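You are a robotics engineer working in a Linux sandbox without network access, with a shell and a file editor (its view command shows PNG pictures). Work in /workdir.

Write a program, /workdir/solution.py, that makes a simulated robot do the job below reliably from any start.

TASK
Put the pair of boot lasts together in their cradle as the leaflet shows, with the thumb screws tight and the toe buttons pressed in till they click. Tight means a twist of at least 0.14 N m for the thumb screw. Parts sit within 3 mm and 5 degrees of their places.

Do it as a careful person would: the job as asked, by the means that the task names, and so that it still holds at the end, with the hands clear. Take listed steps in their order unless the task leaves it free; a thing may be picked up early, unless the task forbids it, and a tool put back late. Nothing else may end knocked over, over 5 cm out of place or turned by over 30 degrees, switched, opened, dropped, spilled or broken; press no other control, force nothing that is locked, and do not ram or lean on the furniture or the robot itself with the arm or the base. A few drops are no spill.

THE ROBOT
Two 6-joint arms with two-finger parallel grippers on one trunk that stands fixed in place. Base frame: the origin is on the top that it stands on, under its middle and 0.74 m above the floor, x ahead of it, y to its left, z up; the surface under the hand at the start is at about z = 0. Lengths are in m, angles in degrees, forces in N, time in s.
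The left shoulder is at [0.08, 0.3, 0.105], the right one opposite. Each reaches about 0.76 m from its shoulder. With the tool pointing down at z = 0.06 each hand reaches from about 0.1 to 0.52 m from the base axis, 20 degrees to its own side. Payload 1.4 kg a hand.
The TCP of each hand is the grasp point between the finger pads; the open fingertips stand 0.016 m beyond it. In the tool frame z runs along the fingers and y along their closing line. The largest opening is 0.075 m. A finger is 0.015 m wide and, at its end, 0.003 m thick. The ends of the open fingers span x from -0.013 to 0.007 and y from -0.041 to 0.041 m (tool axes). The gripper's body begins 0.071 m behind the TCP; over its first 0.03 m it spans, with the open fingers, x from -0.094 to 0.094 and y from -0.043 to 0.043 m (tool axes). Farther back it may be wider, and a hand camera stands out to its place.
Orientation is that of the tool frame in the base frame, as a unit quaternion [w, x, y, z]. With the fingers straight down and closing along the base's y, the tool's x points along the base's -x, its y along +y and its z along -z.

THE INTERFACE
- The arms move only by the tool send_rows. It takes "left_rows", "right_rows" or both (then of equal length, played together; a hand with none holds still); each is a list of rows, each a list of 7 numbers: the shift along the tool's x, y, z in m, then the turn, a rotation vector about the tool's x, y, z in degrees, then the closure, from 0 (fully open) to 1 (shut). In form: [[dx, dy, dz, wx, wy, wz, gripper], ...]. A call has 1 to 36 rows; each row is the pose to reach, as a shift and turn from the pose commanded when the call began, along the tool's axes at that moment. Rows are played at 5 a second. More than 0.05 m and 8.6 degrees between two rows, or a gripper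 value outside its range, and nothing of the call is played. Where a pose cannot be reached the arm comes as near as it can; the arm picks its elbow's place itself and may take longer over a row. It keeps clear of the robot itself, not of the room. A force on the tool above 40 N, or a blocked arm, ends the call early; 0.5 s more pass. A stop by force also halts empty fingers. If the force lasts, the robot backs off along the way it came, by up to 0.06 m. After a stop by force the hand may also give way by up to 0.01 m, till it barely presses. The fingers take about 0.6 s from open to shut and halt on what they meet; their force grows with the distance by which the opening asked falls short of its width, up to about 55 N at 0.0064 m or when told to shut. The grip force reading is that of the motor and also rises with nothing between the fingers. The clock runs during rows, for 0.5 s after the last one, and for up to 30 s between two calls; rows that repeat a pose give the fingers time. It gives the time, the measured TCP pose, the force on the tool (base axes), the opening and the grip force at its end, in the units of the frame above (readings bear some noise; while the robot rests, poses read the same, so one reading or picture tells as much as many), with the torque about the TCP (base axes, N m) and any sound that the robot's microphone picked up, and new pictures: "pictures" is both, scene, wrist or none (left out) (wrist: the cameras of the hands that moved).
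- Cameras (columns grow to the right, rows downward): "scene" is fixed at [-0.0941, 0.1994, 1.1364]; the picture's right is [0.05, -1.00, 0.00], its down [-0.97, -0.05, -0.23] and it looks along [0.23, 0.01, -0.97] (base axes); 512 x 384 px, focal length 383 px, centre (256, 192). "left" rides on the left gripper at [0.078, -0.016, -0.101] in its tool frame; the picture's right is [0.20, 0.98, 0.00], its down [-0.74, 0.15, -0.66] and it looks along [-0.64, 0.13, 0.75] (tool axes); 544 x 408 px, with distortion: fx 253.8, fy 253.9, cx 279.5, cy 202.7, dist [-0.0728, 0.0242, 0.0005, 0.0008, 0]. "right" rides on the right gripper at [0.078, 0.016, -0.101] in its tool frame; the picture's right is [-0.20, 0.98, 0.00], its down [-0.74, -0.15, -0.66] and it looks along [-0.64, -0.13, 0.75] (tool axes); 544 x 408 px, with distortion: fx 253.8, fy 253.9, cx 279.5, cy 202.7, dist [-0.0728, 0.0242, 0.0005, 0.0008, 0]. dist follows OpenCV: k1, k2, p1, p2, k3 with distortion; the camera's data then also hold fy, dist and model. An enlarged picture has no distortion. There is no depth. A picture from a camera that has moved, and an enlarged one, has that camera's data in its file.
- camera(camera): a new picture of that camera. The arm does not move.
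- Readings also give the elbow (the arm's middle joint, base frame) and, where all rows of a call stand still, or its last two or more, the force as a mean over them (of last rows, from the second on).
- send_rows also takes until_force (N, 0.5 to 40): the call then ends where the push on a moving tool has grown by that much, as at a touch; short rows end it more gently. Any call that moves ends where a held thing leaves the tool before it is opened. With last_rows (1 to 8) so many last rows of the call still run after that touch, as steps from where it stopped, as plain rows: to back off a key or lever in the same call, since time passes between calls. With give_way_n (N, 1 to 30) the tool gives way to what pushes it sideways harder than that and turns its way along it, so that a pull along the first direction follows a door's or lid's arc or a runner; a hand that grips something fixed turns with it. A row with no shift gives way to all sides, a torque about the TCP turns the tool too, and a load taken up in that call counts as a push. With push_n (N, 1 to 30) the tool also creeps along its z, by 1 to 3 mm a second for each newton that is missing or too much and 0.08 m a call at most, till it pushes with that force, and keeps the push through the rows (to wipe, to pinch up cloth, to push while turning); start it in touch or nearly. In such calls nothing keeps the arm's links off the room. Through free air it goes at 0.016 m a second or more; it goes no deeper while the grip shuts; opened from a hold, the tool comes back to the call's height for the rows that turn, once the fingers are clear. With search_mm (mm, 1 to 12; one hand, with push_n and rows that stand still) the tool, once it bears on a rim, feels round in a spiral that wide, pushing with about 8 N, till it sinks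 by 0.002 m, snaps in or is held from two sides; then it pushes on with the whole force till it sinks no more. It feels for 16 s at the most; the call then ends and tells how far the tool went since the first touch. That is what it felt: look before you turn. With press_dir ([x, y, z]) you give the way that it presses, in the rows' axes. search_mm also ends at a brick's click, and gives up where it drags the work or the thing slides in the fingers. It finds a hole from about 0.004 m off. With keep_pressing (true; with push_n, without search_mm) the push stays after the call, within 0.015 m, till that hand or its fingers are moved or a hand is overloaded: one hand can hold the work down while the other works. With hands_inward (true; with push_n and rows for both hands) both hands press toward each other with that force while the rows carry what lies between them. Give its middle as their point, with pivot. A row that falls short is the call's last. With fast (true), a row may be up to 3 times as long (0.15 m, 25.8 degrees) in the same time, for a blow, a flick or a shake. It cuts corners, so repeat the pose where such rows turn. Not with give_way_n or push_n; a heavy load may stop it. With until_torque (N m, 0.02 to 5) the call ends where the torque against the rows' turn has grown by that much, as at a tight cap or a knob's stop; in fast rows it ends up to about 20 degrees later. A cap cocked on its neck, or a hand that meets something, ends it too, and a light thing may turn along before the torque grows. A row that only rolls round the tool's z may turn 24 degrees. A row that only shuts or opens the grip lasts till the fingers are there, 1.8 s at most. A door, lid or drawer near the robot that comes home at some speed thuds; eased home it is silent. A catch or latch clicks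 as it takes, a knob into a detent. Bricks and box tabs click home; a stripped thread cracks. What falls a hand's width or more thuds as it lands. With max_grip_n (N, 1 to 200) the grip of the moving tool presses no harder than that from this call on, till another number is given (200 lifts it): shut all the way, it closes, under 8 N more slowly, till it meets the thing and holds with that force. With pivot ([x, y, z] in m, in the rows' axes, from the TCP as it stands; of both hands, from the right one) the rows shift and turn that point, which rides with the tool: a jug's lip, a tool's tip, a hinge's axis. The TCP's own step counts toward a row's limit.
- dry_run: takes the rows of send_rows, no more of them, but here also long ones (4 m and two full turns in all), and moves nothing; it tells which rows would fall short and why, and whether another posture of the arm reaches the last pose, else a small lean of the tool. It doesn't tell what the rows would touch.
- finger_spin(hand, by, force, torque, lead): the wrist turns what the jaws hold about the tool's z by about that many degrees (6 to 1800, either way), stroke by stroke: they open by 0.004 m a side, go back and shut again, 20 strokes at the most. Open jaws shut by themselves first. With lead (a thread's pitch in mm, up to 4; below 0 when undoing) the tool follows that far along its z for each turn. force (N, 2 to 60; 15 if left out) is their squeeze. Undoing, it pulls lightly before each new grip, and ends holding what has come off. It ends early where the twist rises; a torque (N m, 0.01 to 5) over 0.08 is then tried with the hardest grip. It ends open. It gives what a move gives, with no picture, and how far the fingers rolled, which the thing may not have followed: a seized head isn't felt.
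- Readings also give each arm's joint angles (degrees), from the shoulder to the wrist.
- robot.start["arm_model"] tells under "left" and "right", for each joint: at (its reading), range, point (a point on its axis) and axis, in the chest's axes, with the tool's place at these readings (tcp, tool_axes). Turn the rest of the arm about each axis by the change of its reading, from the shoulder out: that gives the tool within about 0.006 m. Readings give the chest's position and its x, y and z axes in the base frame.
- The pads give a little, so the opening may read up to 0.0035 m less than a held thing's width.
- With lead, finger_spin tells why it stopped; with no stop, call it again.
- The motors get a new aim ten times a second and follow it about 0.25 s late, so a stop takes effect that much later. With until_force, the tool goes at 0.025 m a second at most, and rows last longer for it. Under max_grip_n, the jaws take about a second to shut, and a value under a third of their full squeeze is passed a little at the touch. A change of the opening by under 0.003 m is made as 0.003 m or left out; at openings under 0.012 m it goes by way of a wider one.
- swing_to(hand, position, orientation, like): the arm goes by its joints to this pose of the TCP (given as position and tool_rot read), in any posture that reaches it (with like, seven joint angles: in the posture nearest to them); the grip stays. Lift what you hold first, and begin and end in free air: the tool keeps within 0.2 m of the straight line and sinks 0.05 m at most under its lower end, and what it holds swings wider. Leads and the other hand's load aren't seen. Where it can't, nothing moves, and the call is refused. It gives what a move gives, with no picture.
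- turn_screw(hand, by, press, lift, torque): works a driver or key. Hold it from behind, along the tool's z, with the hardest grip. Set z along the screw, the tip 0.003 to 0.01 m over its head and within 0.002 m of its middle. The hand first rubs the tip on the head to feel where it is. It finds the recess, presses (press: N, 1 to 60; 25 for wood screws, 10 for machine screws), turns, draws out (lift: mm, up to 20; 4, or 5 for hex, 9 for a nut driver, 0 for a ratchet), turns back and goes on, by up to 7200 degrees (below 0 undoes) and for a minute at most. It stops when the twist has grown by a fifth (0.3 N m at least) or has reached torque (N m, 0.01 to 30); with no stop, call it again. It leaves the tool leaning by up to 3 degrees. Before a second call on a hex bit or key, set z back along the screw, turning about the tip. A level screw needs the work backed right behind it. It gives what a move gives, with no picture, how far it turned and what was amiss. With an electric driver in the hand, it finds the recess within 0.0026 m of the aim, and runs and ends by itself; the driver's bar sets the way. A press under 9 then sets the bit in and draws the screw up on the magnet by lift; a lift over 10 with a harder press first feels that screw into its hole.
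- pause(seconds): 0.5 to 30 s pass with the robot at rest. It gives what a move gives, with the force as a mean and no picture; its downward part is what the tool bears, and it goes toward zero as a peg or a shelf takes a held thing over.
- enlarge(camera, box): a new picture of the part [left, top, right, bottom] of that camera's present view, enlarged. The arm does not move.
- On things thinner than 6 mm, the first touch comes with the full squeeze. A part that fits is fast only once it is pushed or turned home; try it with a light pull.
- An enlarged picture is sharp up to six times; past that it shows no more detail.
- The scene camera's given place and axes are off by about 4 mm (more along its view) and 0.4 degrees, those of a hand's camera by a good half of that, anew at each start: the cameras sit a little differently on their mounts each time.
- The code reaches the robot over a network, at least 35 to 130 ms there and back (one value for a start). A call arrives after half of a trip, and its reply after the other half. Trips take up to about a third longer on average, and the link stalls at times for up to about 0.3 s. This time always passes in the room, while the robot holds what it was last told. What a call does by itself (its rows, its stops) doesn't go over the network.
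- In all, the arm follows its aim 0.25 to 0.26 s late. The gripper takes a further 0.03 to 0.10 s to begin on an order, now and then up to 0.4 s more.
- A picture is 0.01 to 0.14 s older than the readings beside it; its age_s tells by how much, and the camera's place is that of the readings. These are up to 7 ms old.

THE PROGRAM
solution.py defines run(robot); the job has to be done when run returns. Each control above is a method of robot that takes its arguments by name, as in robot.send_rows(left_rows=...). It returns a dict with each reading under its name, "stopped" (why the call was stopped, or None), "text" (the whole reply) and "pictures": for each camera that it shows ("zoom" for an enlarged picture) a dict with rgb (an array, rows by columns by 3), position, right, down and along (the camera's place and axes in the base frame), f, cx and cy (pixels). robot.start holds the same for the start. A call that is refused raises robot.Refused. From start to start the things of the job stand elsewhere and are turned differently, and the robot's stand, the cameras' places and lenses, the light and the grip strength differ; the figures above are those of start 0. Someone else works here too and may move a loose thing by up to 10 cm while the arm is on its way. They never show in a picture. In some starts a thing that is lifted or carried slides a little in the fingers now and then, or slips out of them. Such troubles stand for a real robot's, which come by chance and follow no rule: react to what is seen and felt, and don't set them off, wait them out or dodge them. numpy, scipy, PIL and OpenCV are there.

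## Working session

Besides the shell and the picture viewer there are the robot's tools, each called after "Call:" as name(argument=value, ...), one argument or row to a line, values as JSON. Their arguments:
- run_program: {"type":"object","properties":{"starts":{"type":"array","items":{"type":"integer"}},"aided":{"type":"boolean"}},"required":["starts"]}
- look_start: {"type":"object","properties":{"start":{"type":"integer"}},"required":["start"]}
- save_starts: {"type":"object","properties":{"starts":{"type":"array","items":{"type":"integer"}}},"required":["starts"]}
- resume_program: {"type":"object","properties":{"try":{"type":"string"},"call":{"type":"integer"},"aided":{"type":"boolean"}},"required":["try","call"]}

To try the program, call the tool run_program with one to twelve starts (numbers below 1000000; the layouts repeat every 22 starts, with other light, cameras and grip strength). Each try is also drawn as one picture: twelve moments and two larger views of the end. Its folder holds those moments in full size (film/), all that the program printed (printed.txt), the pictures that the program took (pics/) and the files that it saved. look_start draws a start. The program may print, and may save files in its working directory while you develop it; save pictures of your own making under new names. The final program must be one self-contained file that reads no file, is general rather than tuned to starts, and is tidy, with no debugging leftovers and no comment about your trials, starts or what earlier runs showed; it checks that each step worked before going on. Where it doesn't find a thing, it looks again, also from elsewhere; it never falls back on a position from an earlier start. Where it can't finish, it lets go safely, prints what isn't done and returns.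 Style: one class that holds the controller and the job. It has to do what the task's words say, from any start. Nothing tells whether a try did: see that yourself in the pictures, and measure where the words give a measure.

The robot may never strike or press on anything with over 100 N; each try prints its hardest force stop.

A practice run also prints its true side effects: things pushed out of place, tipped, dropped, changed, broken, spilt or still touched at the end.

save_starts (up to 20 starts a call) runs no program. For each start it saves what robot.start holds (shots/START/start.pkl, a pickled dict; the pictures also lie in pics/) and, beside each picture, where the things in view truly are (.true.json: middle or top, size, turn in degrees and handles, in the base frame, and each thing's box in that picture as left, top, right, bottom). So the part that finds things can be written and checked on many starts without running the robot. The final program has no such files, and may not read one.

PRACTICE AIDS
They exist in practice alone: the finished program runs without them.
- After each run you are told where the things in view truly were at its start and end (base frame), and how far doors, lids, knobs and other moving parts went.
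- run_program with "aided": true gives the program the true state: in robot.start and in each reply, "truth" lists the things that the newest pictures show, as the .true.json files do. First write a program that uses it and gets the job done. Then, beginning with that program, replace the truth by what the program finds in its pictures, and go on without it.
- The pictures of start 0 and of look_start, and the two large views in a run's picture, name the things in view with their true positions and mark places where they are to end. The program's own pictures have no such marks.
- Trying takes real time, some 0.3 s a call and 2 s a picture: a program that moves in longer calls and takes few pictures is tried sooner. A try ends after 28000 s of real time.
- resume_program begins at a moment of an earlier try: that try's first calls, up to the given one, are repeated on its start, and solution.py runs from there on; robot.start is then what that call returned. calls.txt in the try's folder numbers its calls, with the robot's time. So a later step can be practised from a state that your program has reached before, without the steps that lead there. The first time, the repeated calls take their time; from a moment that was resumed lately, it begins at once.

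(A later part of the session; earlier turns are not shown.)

View /workdir/tmp/m.png

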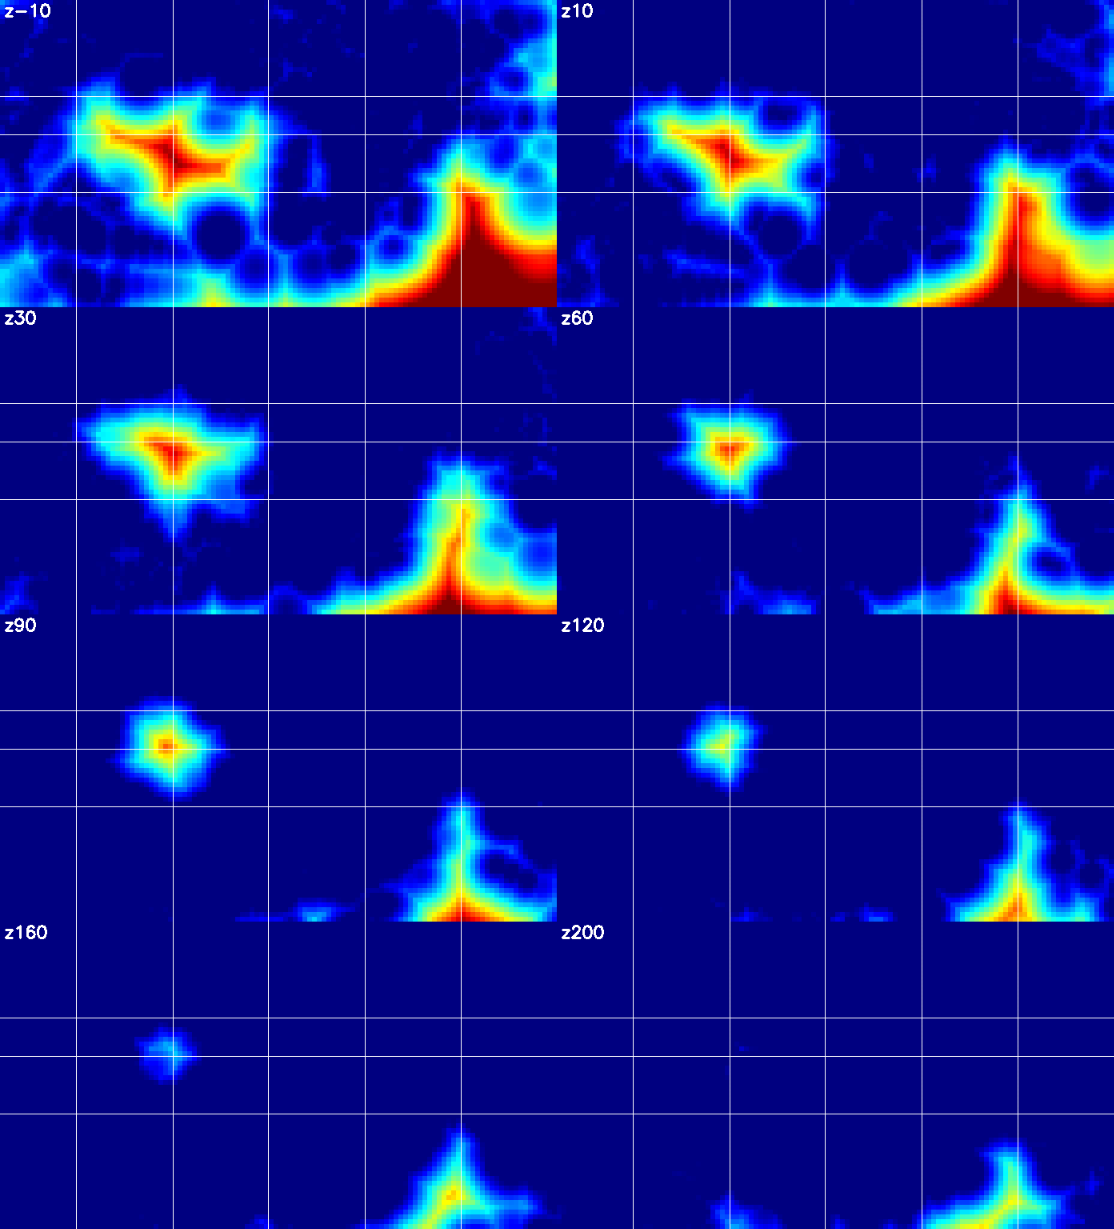

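```bash
cd /workdir; ls; ls src dev runs | head -100; wc -l src/*
```

```text
__pycache__
dev
kin_test.py
pics
runs
shots
solution.py
src
start0
tmp
tools_montage.py
dev:
base.py
c.py
cal1.pkl
cal1.py
cal2.py
cal3.pkl
cal3.py
data.py
e.py
e1.py
e2.py
e3.py
e4.py
e5.py
e6.py
e7.py
ed.py
fit1.pkl
fit1.py
g1.py
g2.py
g3.py
kin.py
l.sh
lay.py
lib.py
mk.sh
mock.py
rec.py
shapes.py
show.py
t.py
t10.py
t11.py
t12.py
t2.py
t3.py
t4.py
t5.py
t6.py
t7.py
t8.py
t9.py
tm.py
tm2.py
tr.py
v.py
vis0.py
x1.py
x2.py
x3.py
x4.py
x5.py
x6.py
x7.py
x8.py
x9.py

runs:
002_start1
003_start8
004_start8
005_start11
005_start13
005_start19
005_start2
005_start5
005_start8
006_start10
006_start11
006_start8
007_start4
008_start10
008_start12
008_start8
009_start11
009_start4
010_start11
011_start13
011_start16
011_start7
011_start8
012_start16
013_start11
014_start11
014_start6
015_start6
016_start6
017_start6
018_start6
019_start6
020_start6
021_start1
021_start17
021_start2
021_start9
022_start1
022_start18
022_start2
   177 src/a_kin.py
   260 src/b_shapes.py
   285 src/c_vision.py
    87 src/c_wgrasp.py
   235 src/d_state.py
   232 src/e_motion.py
   375 src/f_search.py
   117 src/g_plan.py
   328 src/h_handle.py
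   156 src/i_job.py
  2252 total
```

```bash
cd /workdir; cat src/a_kin.py src/b_shapes.py
```

```text
"""Assemble a pair of boot lasts in their cradle.

The hand cameras find the parts by fitting edge models to the pictures. The same fits feed a Kalman filter that
learns how the arms truly stand, so that every grasp and every fit is aimed by sight. Lengths are in metres and
joint angles in degrees, except in the tables of shapes, which are in millimetres. Poses are 4 x 4 matrices.
"""
import re
from types import SimpleNamespace as Record

import cv2
import numpy as np
from scipy.spatial import cKDTree
from scipy.spatial.transform import Rotation

MM = 1e-3
DEGREE = np.pi / 180

# ---------------------------------------------------------------------------------------------------- geometry

X, Y, Z = range(3)


def pose(rotation=np.eye(3), position=(0, 0, 0)):
    position = np.asarray(position, float)
    out = np.zeros(np.broadcast_shapes(rotation.shape[:-2], position.shape[:-1]) + (4, 4))
    out[..., :3, :3], out[..., :3, 3], out[..., 3, 3] = rotation, position, 1
    return out


def shift(x, y, z):
    return pose(position=np.stack(np.broadcast_arrays(x, y, z), -1))


def turn(axis, degrees):
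    angle = np.radians(np.asarray(degrees, float))
    i, j = (axis + 1) % 3, (axis + 2) % 3
    out = np.zeros(angle.shape + (4, 4))
    out[..., axis, axis] = out[..., 3, 3] = 1
    out[..., i, i] = out[..., j, j] = np.cos(angle)
    out[..., j, i], out[..., i, j] = np.sin(angle), -np.sin(angle)
    return out


def inverse(frame):
    back = np.swapaxes(frame[..., :3, :3], -1, -2)
    return pose(back, -(back @ frame[..., :3, 3:])[..., 0])


def apply(frame, points):
    """Points (n x 3) carried by one pose, or by each of a stack of poses."""
    return points @ np.swapaxes(frame[..., :3, :3], -1, -2) + frame[..., None, :3, 3]


def norm(vectors):
    return np.linalg.norm(vectors, axis=-1)


def unit(vectors):
    return vectors / (norm(vectors)[..., None] + 1e-15)


def rotation_vector(frame):
    return Rotation.from_matrix(frame[..., :3, :3]).as_rotvec()


def from_twist(twist):
    return pose(Rotation.from_rotvec(twist[..., 3:]).as_matrix(), twist[..., :3])


def to_twist(frame):
    return np.concatenate([frame[..., :3, 3], rotation_vector(frame)], -1)


def twist_map(frame):
    """The matrix that takes a small twist given in a frame to the twist in that frame's parent."""
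    out = np.kron(np.eye(2), frame[:3, :3])
    out[:3, 3:] = np.cross(frame[:3, 3], frame[:3, :3].T).T
    return out


def blend(start, end, shares):
    """Poses on the straight way from one pose to another."""
    return start @ from_twist(np.multiply.outer(shares, to_twist(inverse(start) @ end)))


def level(frame, height):
    """The upright pose at that height with the same place and heading."""
    return shift(*frame[:2, 3], height) @ turn(Z, np.degrees(np.arctan2(frame[1, 0], frame[0, 0])))


def spread(lengths, angles):
    """Covariance of a twist from its standard deviations in millimetres and degrees."""
    return np.diag(np.r_[np.broadcast_to(lengths, 3) * MM, np.broadcast_to(angles, 3) * DEGREE] ** 2)


def grid(*axes):
    return np.stack(np.meshgrid(*axes, indexing='ij'), -1).reshape(-1, len(axes))


def thin(points, cell):
    """One point for each cube of the given size."""
    keys = np.round(points / cell).astype(np.int64) @ [1 << 40, 1 << 20, 1]
    return points[np.unique(keys, return_index=True)[1]]


# -------------------------------------------------------------------------------------------------- the robot

SIDES = {'left': 1, 'right': -1}
LOWEST = np.array([-148., -88, 2, -88, 2, -118])
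HIGHEST = np.array([173., 118, 175, 88, 178, 118])
DOWN = np.diag([-1., 1, -1, 1])
WRIST_TO_TCP = np.array([0.044, 0, 0.1663])
FULL_OPENING = 0.075


def shoulder(side):
    return np.array([0.06, 0.3 * side, 0.105])


def links(side, q, foot=np.eye(4)):
    """Frames of the six links, each at its joint, and of the tool; q may be a stack of postures."""
    q = np.asarray(q, float)
    steps = (shift(*shoulder(side)) @ turn(Z, -side * q[..., 0]), shift(0.02, 0, 0) @ turn(Y, q[..., 1]),
             shift(0, 0, 0.264) @ turn(Y, q[..., 2] - 90), shift(0.245, 0, 0.06) @ turn(Y, q[..., 3] - 90),
             shift(0, 0, -0.074) @ turn(X, side * (q[..., 4] - 90)), turn(Z, side * q[..., 5]),
             DOWN @ shift(*WRIST_TO_TCP))
    frames = [foot @ steps[0]]
    for step in steps[1:]:
        frames.append(frames[-1] @ step)
    return frames


def tool_pose(side, q, foot=np.eye(4)):
    return links(side, q, foot)[-1]


def joint_lines(side, frames):
    """A point on each joint's axis, and that axis."""
    axes = [sign * frame[..., :3, axis] for frame, axis, sign in zip(frames, (Z, Y, Y, Y, X, Z),
                                                                   (-side, 1, 1, 1, side, side))]
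    return np.stack([frame[..., :3, 3] for frame in frames[:6]], -2), np.stack(axes, -2)


def weight_torques(side, q):
    """Rough torque of the arm's own weight about each joint, in N m."""
    frames = links(side, q)
    points, axes = joint_lines(side, frames)
    masses = np.array([0, 1.3, 1.0, 0.45, 0.4, 0.6])
    ends = np.concatenate([points[..., 1:, :], apply(frames[5], np.array([[0, 0, -0.14]]))], -2)
    beyond = np.triu(np.ones((6, 6))) * masses
    levers = beyond @ ((points + ends) / 2) - beyond.sum(1)[:, None] * points
    return np.sum(axes * np.cross(levers, [0, 0, -9.81]), -1)


def posture(side, tool):
    """Joint angles, elbow up, for a tool pose or a stack of them; NaN where the arm is too short."""
    wrist = tool[..., :3, 3] - tool[..., :3, :3] @ WRIST_TO_TCP - shoulder(side)
    yaw = np.degrees(np.arctan2(wrist[..., 1], wrist[..., 0]))
    local = turn(Z, -yaw) @ tool @ DOWN
    roll = np.degrees(np.arcsin(np.clip(-local[..., 1, 2], -1, 1)))
    pitch = np.arctan2(local[..., 0, 2], local[..., 2, 2])
    spin = np.degrees(np.arctan2(local[..., 1, 0], local[..., 1, 1]))
    out = np.hypot(wrist[..., 0], wrist[..., 1]) - 0.02 + 0.074 * np.sin(pitch)
    up = wrist[..., 2] + 0.074 * np.cos(pitch)
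    upper, lower, span = 0.264, np.hypot(0.245, 0.06), np.hypot(out, up)
    with np.errstate(invalid='ignore'):
        lean = np.arctan2(out, up) - np.arccos((upper ** 2 + span ** 2 - lower ** 2) / (2 * upper * span))
        bend = np.pi + np.arctan2(0.06, 0.245) - np.arccos((upper ** 2 + lower ** 2 - span ** 2) / (2 * upper * lower))
    return np.stack([-side * yaw, lean / DEGREE, bend / DEGREE, (pitch - lean - bend) / DEGREE + 180,
                     90 + side * roll, side * spin], -1)


def camera_mount(side):
    along = unit(np.array([-0.6433, 0.1333 * side, 0.7539]))
    right = np.array([0.2028 * side, 0.9792, 0])
    right = unit(right - along * (right @ along))
    return pose(np.c_[right, np.cross(along, right), along], [0.078, -0.0163 * side, -0.1005])


# ----------------------------------------------------------------------------------------------------- shapes

# Cross-sections of the left last: distance from the heel, height, then the left and the right flank at LEVELS.
LEVELS = np.array([0, 0.07, 0.18, 0.32, 0.48, 0.64, 0.78, 0.9, 0.97, 1])
SECTIONS = np.array("""
      0.0 45.9    4.2   4.3   4.4   4.3   4.0   3.5   3.0   2.5   2.1   1.9
                 -4.2  -4.3  -4.3  -4.2  -3.8  -3.3  -2.8  -2.3  -2.0  -1.7
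      3.8 77.4   12.8  13.4  13.8  13.6  12.5  10.8   9.1   7.5   6.5   5.9
                -12.6 -13.3 -13.7 -13.4 -12.3 -10.7  -9.0  -7.4  -6.4  -5.9
     15.0 98.0   23.1  24.4  25.0  24.5  22.9  20.1  17.1  14.3  12.3  11.1
                -23.0 -24.3 -25.0 -24.5 -22.8 -20.0 -17.0 -14.3 -12.3 -11.1
     35.0 98.0   28.5  30.4  31.2  30.6  28.4  25.0  21.1  17.7  15.3  13.8
                -28.3 -30.2 -31.0 -30.4 -28.2 -24.8 -21.0 -17.6 -15.2 -13.7
     60.6 98.0   29.3  31.2  32.1  31.4  29.2  25.7  21.8  18.2  15.8  14.2
                -28.4 -30.3 -31.0 -30.4 -28.1 -24.7 -21.1 -17.7 -15.4 -13.7
     88.2 98.0   30.3  32.4  33.3  32.8  30.3  26.7  22.5  19.0  16.5  14.7
                -27.4 -29.3 -30.1 -29.7 -27.5 -24.1 -20.4 -17.2 -14.9 -13.3
    103.3 98.0   32.6  34.3  35.4  34.9  32.4  28.3  24.1  20.2  17.5  15.7
                -27.1 -28.8 -30.1 -29.7 -27.5 -23.8 -20.1 -16.8 -14.6 -13.3
    115.1 97.9   34.4  36.5  37.3  36.5  34.0  29.9  25.4  21.4  18.5  16.6
                -27.2 -29.3 -30.1 -29.6 -27.5 -24.2 -20.5 -17.2 -14.9 -13.3
    137.0 84.7   38.7  40.6  41.1  40.4  37.9  34.4  29.3  24.3  20.4  17.9
                -30.6 -32.5 -33.0 -32.4 -30.4 -27.6 -23.4 -19.3 -16.2 -14.2
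    155.1 72.8   43.1  44.8  45.3  44.4  41.8  37.8  32.8  26.6  21.2  17.7
                -36.1 -37.6 -38.1 -37.4 -35.3 -31.9 -27.5 -22.0 -17.3 -14.4
    171.2 61.9   45.1  46.6  47.1  46.3  43.9  40.1  34.7  27.2  20.1  15.3
                -41.1 -42.6 -42.9 -42.2 -40.0 -36.5 -31.7 -24.7 -18.2 -13.8
    190.6 49.3   44.1  45.5  45.9  45.3  43.1  39.8  34.4  26.6  18.8  14.0
                -45.4 -46.7 -47.0 -46.3 -44.0 -40.3 -34.9 -27.5 -20.0 -15.6
    215.5 39.2   40.3  41.5  41.9  41.3  39.5  36.4  31.8  24.9  17.9  13.8
                -44.1 -45.5 -45.9 -45.2 -43.1 -39.7 -34.7 -27.5 -20.2 -15.8
    240.2 33.3   31.7  32.7  33.0  32.6  31.1  28.7  25.2  19.8  14.4  11.2
                -38.6 -39.6 -40.0 -39.4 -37.6 -34.6 -30.5 -24.4 -18.3 -14.5
    257.3 28.7   20.8  21.6  21.8  21.6  20.6  18.8  16.4  12.5   8.5   6.2
                -28.9 -29.6 -29.7 -29.3 -28.0 -25.7 -22.5 -17.8 -13.2 -10.3
    267.1 22.0   10.8  11.1  11.3  11.2  10.6   9.7   8.4   6.4   4.3   3.2
                -16.9 -17.2 -17.2 -16.9 -16.0 -14.5 -12.7  -9.9  -7.2  -5.5
    270.3 16.3    3.5   3.4   3.3   3.1   2.9   2.6   2.1   1.6   1.1   0.9
                 -5.5  -5.3  -4.9  -4.5  -4.0  -3.3  -2.4  -1.3  -0.4   0.2
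""".split(), float).reshape(-1, 22)
DECK, CROWN, WALL, SLOT, JOINT, STEP = 50, 98, 88.2, 115, 137, 171.2
BORE, SCREW_HOLE, DOWEL, SOCKET, SOCKET_FLOOR = 37, 101, (153.3, 1.9), 220.3, 34.3

# Where each part's origin lies in the finished last.
ORIGINS = {'fore': (192, 0, 0), 'heel': (66, 0, 0), 'instep': (126, 0, DECK), 'screw': (SCREW_HOLE, 0, CROWN + 6),
           'thimble': (BORE, 0, CROWN + 4), 'button': (SOCKET, 0, SOCKET_FLOOR + 6)}
BLOCKS = ('fore', 'heel', 'instep')

# The cradle: half its length and width, its heights, one pocket's outline and where a last's heel lies in it.
PLATE, PLATE_TOP, POCKET_FLOOR = np.array([148, 120]), 12, 5
POCKET = np.array([
    (-135.3, 52), (-131.5, 39.5), (-122, 27), (-104.5, 17), (-80, 11.3), (-55, 10), (-35, 14.3), (-20, 18.7),
    (-2, 23.7), (20, 26.7), (48, 26.7), (75, 26), (100, 25.7), (120.5, 31.7), (132, 43), (136, 52.5), (136, 63),
    (132, 72.5), (120.5, 83.5), (100, 89.5), (75, 90.5), (48, 91.7), (20, 95.7), (-2, 99.5), (-20, 103.3),
    (-35, 105.3), (-55, 104.3), (-80, 100.3), (-104.5, 91.5), (-122, 80), (-131.5, 70), (-135.3, 62)])
HEEL_IN_CRADLE = (135.3, 58)

# Turned parts: radius and height from the tip up, with the origin in the middle of the head.
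PROFILES = {'screw': [(2.2, -59), (2.9, -58), (2.9, -6), (10.2, -6), (11, -5.2), (11, 5), (10, 6)],
            'thimble': [(6, -38), (7, -37), (7, -4), (10.5, -4), (10.5, 3.3), (9.8, 4)],
            'button': [(2.8, -13), (3.8, -12), (3.8, -6), (7, -6), (7, 4), (5, 6)]}
THIMBLE_BORE = 5.2


def circle(x, y, z, radius, corners=20):
    angles = np.arange(corners) * 2 * np.pi / corners
    return np.c_[x + radius * np.cos(angles), y + radius * np.sin(angles), np.broadcast_to(z, corners)]


def rectangle(x0, x1, y0, y1, z):
    return np.array([(x0, y0, z), (x1, y0, z), (x1, y1, z), (x0, y1, z)], float)


def closed(line):
    return np.r_[line, line[:1]]


def flank(along, side, low=0.0, high=CROWN):
    row = np.array([np.interp(along, SECTIONS[:, 0], column) for column in SECTIONS.T])
    heights = low + LEVELS * (min(high, row[1]) - low)
    widths = np.interp(heights, LEVELS * row[1], row[2:12] if side > 0 else row[12:])
    return np.c_[np.full(len(LEVELS), along), widths, heights]


def loft(stations, low=0.0, high=CROWN):
    return np.array([np.r_[flank(along, 1, low, high), flank(along, -1, low, high)[::-1]] for along in stations])


def ridges(rings, columns=(0, 9, 10, 19)):
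    return [rings[:, column] for column in columns]


def heel_model():
    back, front = loft(SECTIONS[:6, 0]), loft([WALL, SLOT], high=DECK)
    skins = [back, front]
    lines = ridges(back, (0, 19)) + ridges(back[2:], (9, 10)) + ridges(front) + [
        back[2, 9:11], back[0, [0, 19]], closed(loft([WALL], DECK)[0]), closed(circle(BORE, 0, CROWN, 7.4)),
        closed(circle(SCREW_HOLE, 0, DECK, 3.3, 12)), closed(rectangle(SLOT, SLOT, -13.5, 13.5, DECK)[1:3])]
    for side in (1, -1):
        outer = [flank(along, side, high=DECK) for along in (SLOT, JOINT)]
        cheek = np.array([np.r_[edge, edge[::-1] * [1, 0, 1] + [0, side * width, 0]]
                          for edge, width in zip(outer, (13.5, 7.95))])
        skins.append(cheek)
        lines += ridges(cheek) + [closed(cheek[1]), cheek[0, [10, 19]]]
    return skins, lines


def instep_model():
    body = loft([WALL + 0.1, *SECTIONS[6:10, 0], STEP - 0.5], low=DECK)
    return [body], ridges(body, (0, 19)) + ridges(body[:3], (9, 10)) + [
        closed(body[0]), closed(body[-1]), closed(circle(SCREW_HOLE, 0, CROWN, 3.6, 12))]


def fore_model():
    deck, toe = loft([JOINT + 0.1, SECTIONS[9, 0], STEP], high=DECK), loft(SECTIONS[10:, 0])
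    tenon = np.array([[(JOINT, neck, z), (end, wide, z), (end, -wide, z), (JOINT, -neck, z)] for z, end, neck, wide in
                      ((0, 115.1, 7.5, 13), (44.3, 115.1, 7.5, 13), (48.9, 116.9, 5.7, 10.8))])
    dowel = np.array([circle(*DOWEL, z, radius, 10) for z, radius in ((DECK, 3.2), (56.3, 3.2), (59.9, 2.2))])
    rim = circle(SOCKET, 0, 0, 11)
    rim[:, 2] = np.interp(rim[:, 0], SECTIONS[:, 0], SECTIONS[:, 1]) + 0.6
    return [deck, toe, tenon, dowel], ridges(deck) + ridges(toe, (0, 19)) + ridges(tenon, range(4)) + [
        closed(deck[0]), toe[-1, [0, 19]], closed(loft([STEP], DECK)[0]), tenon[0], tenon[2], closed(dowel[2]),
        closed(rim)]


def turned_model(kind):
    body = np.array([circle(0, 0, z, radius) for radius, z in PROFILES[kind]])
    rims = (0, 3, -1)
    bore = [closed(circle(0, 0, body[-1, 0, 2], THIMBLE_BORE))] if kind == 'thimble' else []
    return [body], [closed(body[i]) for i in rims] + bore


def triangles_of(rings):
    """Outward triangles of a closed skin over a stack of rings."""
    after = np.roll(rings, -1, 1)
    faces = [np.stack([rings[:-1], after[:-1], after[1:]], -2), np.stack([rings[:-1], after[1:], rings[1:]], -2)]
    for cap in (rings[0, ::-1], rings[-1]):
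        faces.append(np.stack([np.broadcast_to(cap[0], cap[2:].shape), cap[1:-1], cap[2:]], -2))
    faces = np.concatenate([face.reshape(-1, 3, 3) for face in faces])
    return faces if np.linalg.det(faces - rings.mean((0, 1))).sum() > 0 else faces[:, ::-1]


def normals_of(triangles):
    return unit(np.cross(triangles[:, 1] - triangles[:, 0], triangles[:, 2] - triangles[:, 0]))


def segments_of(lines):
    return np.concatenate([np.stack([line[:-1], line[1:]], 1) for line in lines])


def surface_points(triangles, cell):
    weights = grid(np.linspace(0, 1, 16), np.linspace(0, 1, 16))
    weights = np.c_[weights, 1 - weights.sum(1)][weights.sum(1) < 1.001]
    return thin((weights @ triangles).reshape(-1, 3), cell)


def solid(skins, lines):
    """A shape with its triangles, its sharp edges, and its smooth edges with the normals on either side."""
    smooth, between = [], []
    for rings in skins:
        count = (len(rings) - 1) * rings.shape[1]
        facing = normals_of(triangles_of(rings))
        facing = unit(facing[:count] + facing[count:2 * count]).reshape(len(rings) - 1, -1, 3)
        smooth += [np.stack([rings[:-1], rings[1:]], -2), np.stack([rings[1:-1], np.roll(rings[1:-1], -1, 1)], -2)]
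        between += [np.stack([facing, np.roll(facing, 1, 1)], -2), np.stack([facing[:-1], facing[1:]], -2)]
    triangles = np.concatenate([triangles_of(rings) for rings in skins])
    points = surface_points(triangles, 3.5 * MM)
    return Record(triangles=triangles, sharp=segments_of(lines), points=points, sparse=thin(points, 12 * MM),
                  smooth=np.concatenate([edges.reshape(-1, 2, 3) for edges in smooth]),
                  between=np.concatenate([pairs.reshape(-1, 2, 3) for pairs in between]))


def part_shape(kind, side=1):
    """The shape of a part; a block of the last has its origin in the middle of its sole and x toward the toe."""
    if kind in PROFILES:
        (skins, lines), origin = turned_model(kind), 0
    else:
        skins, lines = {'heel': heel_model, 'fore': fore_model, 'instep': instep_model}[kind]()
        origin = ORIGINS[kind]
    return solid(*([(piece - origin) * [MM, side * MM, MM] for piece in pieces] for pieces in (skins, lines)))


def cradle_relief():
    """Heights of the cradle's half, millimetre by millimetre, with a border of table."""
    relief = np.full((PLATE[1] + 2, 2 * PLATE[0] + 3), PLATE_TOP, np.uint8)
    relief[-1] = relief[:, [0, -1]] = 0
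    return cv2.fillPoly(relief, [np.int32(np.round(POCKET + [PLATE[0] + 1, 0]))], POCKET_FLOOR) * MM


RELIEF = cradle_relief()


def cradle_heights(places):
    """Height of the cradle or the table at places given in the cradle's frame."""
    rows, columns = np.abs(places[..., 1]) / MM + 0.5, places[..., 0] / MM + PLATE[0] + 1.5
    return RELIEF[np.minimum(rows.astype(int), len(RELIEF) - 1), columns.astype(int).clip(0, RELIEF.shape[1] - 1)]


def cradle_shape():
    (x, y), top = PLATE * MM, PLATE_TOP * MM
    slab = np.array([rectangle(-x, x, -y, y, z) for z in (0, POCKET_FLOOR * MM)])
    rims = [rectangle(-x, x, -y, y, top)]
    rims += [np.c_[POCKET[::-side] * [MM, side * MM], np.full(len(POCKET), top)] for side in (1, -1)]
    upper = segments_of([closed(rim) for rim in rims])
    lower = upper.copy()
    lower[:4, :, 2], lower[4:, :, 2] = 0, POCKET_FLOOR * MM
    places = grid(np.linspace(-x, x, 75), np.linspace(-y, y, 61))
    points = np.c_[places, cradle_heights(places)]
    return Record(triangles=triangles_of(slab), upper=upper, lower=lower, points=points, sparse=thin(points, 0.02),
                  outward=unit(np.cross(upper[:, 1] - upper[:, 0], [0, 0, 1])))


def gripper_triangles(opening):
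    """The fingers and the gripper's body in the tool frame, as far as they block the hand's camera."""
    half = opening / MM / 2
    finger = np.array([rectangle(back, front, half - 0.5, half + thickness, z) for z, back, front, thickness in (
        (17, -5, 8, 4), (-14, -40, 9, 14), (-45, -80, 10, 24), (-71, -92, 10, 29))])
    body = np.array([rectangle(-92, 18, -half - 38, half + 38, z) for z in (-70, -100)])
    return np.concatenate([triangles_of(rings * MM) for rings in (finger, finger * [1, -1, 1], body)])


def hand_spheres(side, opening):
    """Spheres (x, y, z, radius) in the tool frame that cover the hand and its camera."""
    half = opening / MM / 2
    rows = ((14, 2, (-2, 1.5, 5)), (9, 3, (4, -2, -8)), (2, 4, (3, -6, -15)), (-8, 6, (1, -12, -24)),
            (-20, 8, (-1, -18, -36)), (-34, 11, (-4, -28, -52)), (-48, 10, (-80,)), (-58, 14, (-7, -40, -76)))
    fingers = [(x, sign * (half + radius), z, radius) for z, radius, xs in rows for x in xs for sign in (1, -1)]
    body = [(x, y, -86, 22) for x in (-12, -44, -74) for y in (-25, 25)]
    return np.array(fingers + body + [(-44, 0, -120, 37), (85, -16 * side, -108, 21), (40, -8 * side, -115, 14)]) * MM


def leeway(spheres):
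    """The gap that the hand's spheres need: the farther from the fingertips, the less sure their place."""
    return 0.5 * MM + 0.035 * norm(spheres[:, :3] - [0, 0, 0.012])


# Spheres that stand for the blocks where they may hide something.
BULK = {'heel': np.array([(-30, 0, 30, 38), (-10, 0, 70, 36), (35, 0, 25, 38)]) * MM,
        'fore': np.array([(-25, 0, 18, 44), (25, 0, 8, 42)]) * MM, 'instep': np.array([(-8, 0, 14, 38)]) * MM}

# Spheres that cover the upper arm, the forearm and the wrist, by link.
ARM_SPHERES = {1: np.array([(0, 0, z, 44) for z in (140, 200, 264)]) * MM,
               2: np.array([(x, 0, 60, radius) for x, radius in ((45, 45), (115, 33), (180, 33), (245, 42))]) * MM,
               3: np.array([(0, 0, -74, 40), (52, 0, -65, 36)]) * MM}


def sphere_points(spheres):
    directions = unit(grid(*[np.linspace(-1, 1, 6)] * 3))
    return thin((spheres[:, None, :3] + spheres[:, None, 3:] * directions).reshape(-1, 3), 8 * MM)


def stand_points():
    """The feet of the two arms and the camera post between them."""
    spheres = [(-0.27 * z, 0, z, 0.03) for z in np.arange(0.1, 0.7, 0.025)]
    spheres += [(0, 0, z, 0.047) for z in (0, 0.025, 0.05, 0.07)]
    spheres += [(0.06, 0.3 * side, z, 0.04) for side in (1, -1) for z in (0, 0.025, 0.05, 0.08, 0.105)]
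    plates = [grid(np.linspace(0.024, 0.096, 13), side * np.linspace(0.2, 0.4, 34), [0.003]) for side in (1, -1)]
    return np.concatenate([sphere_points(np.array(spheres))] + plates)
```

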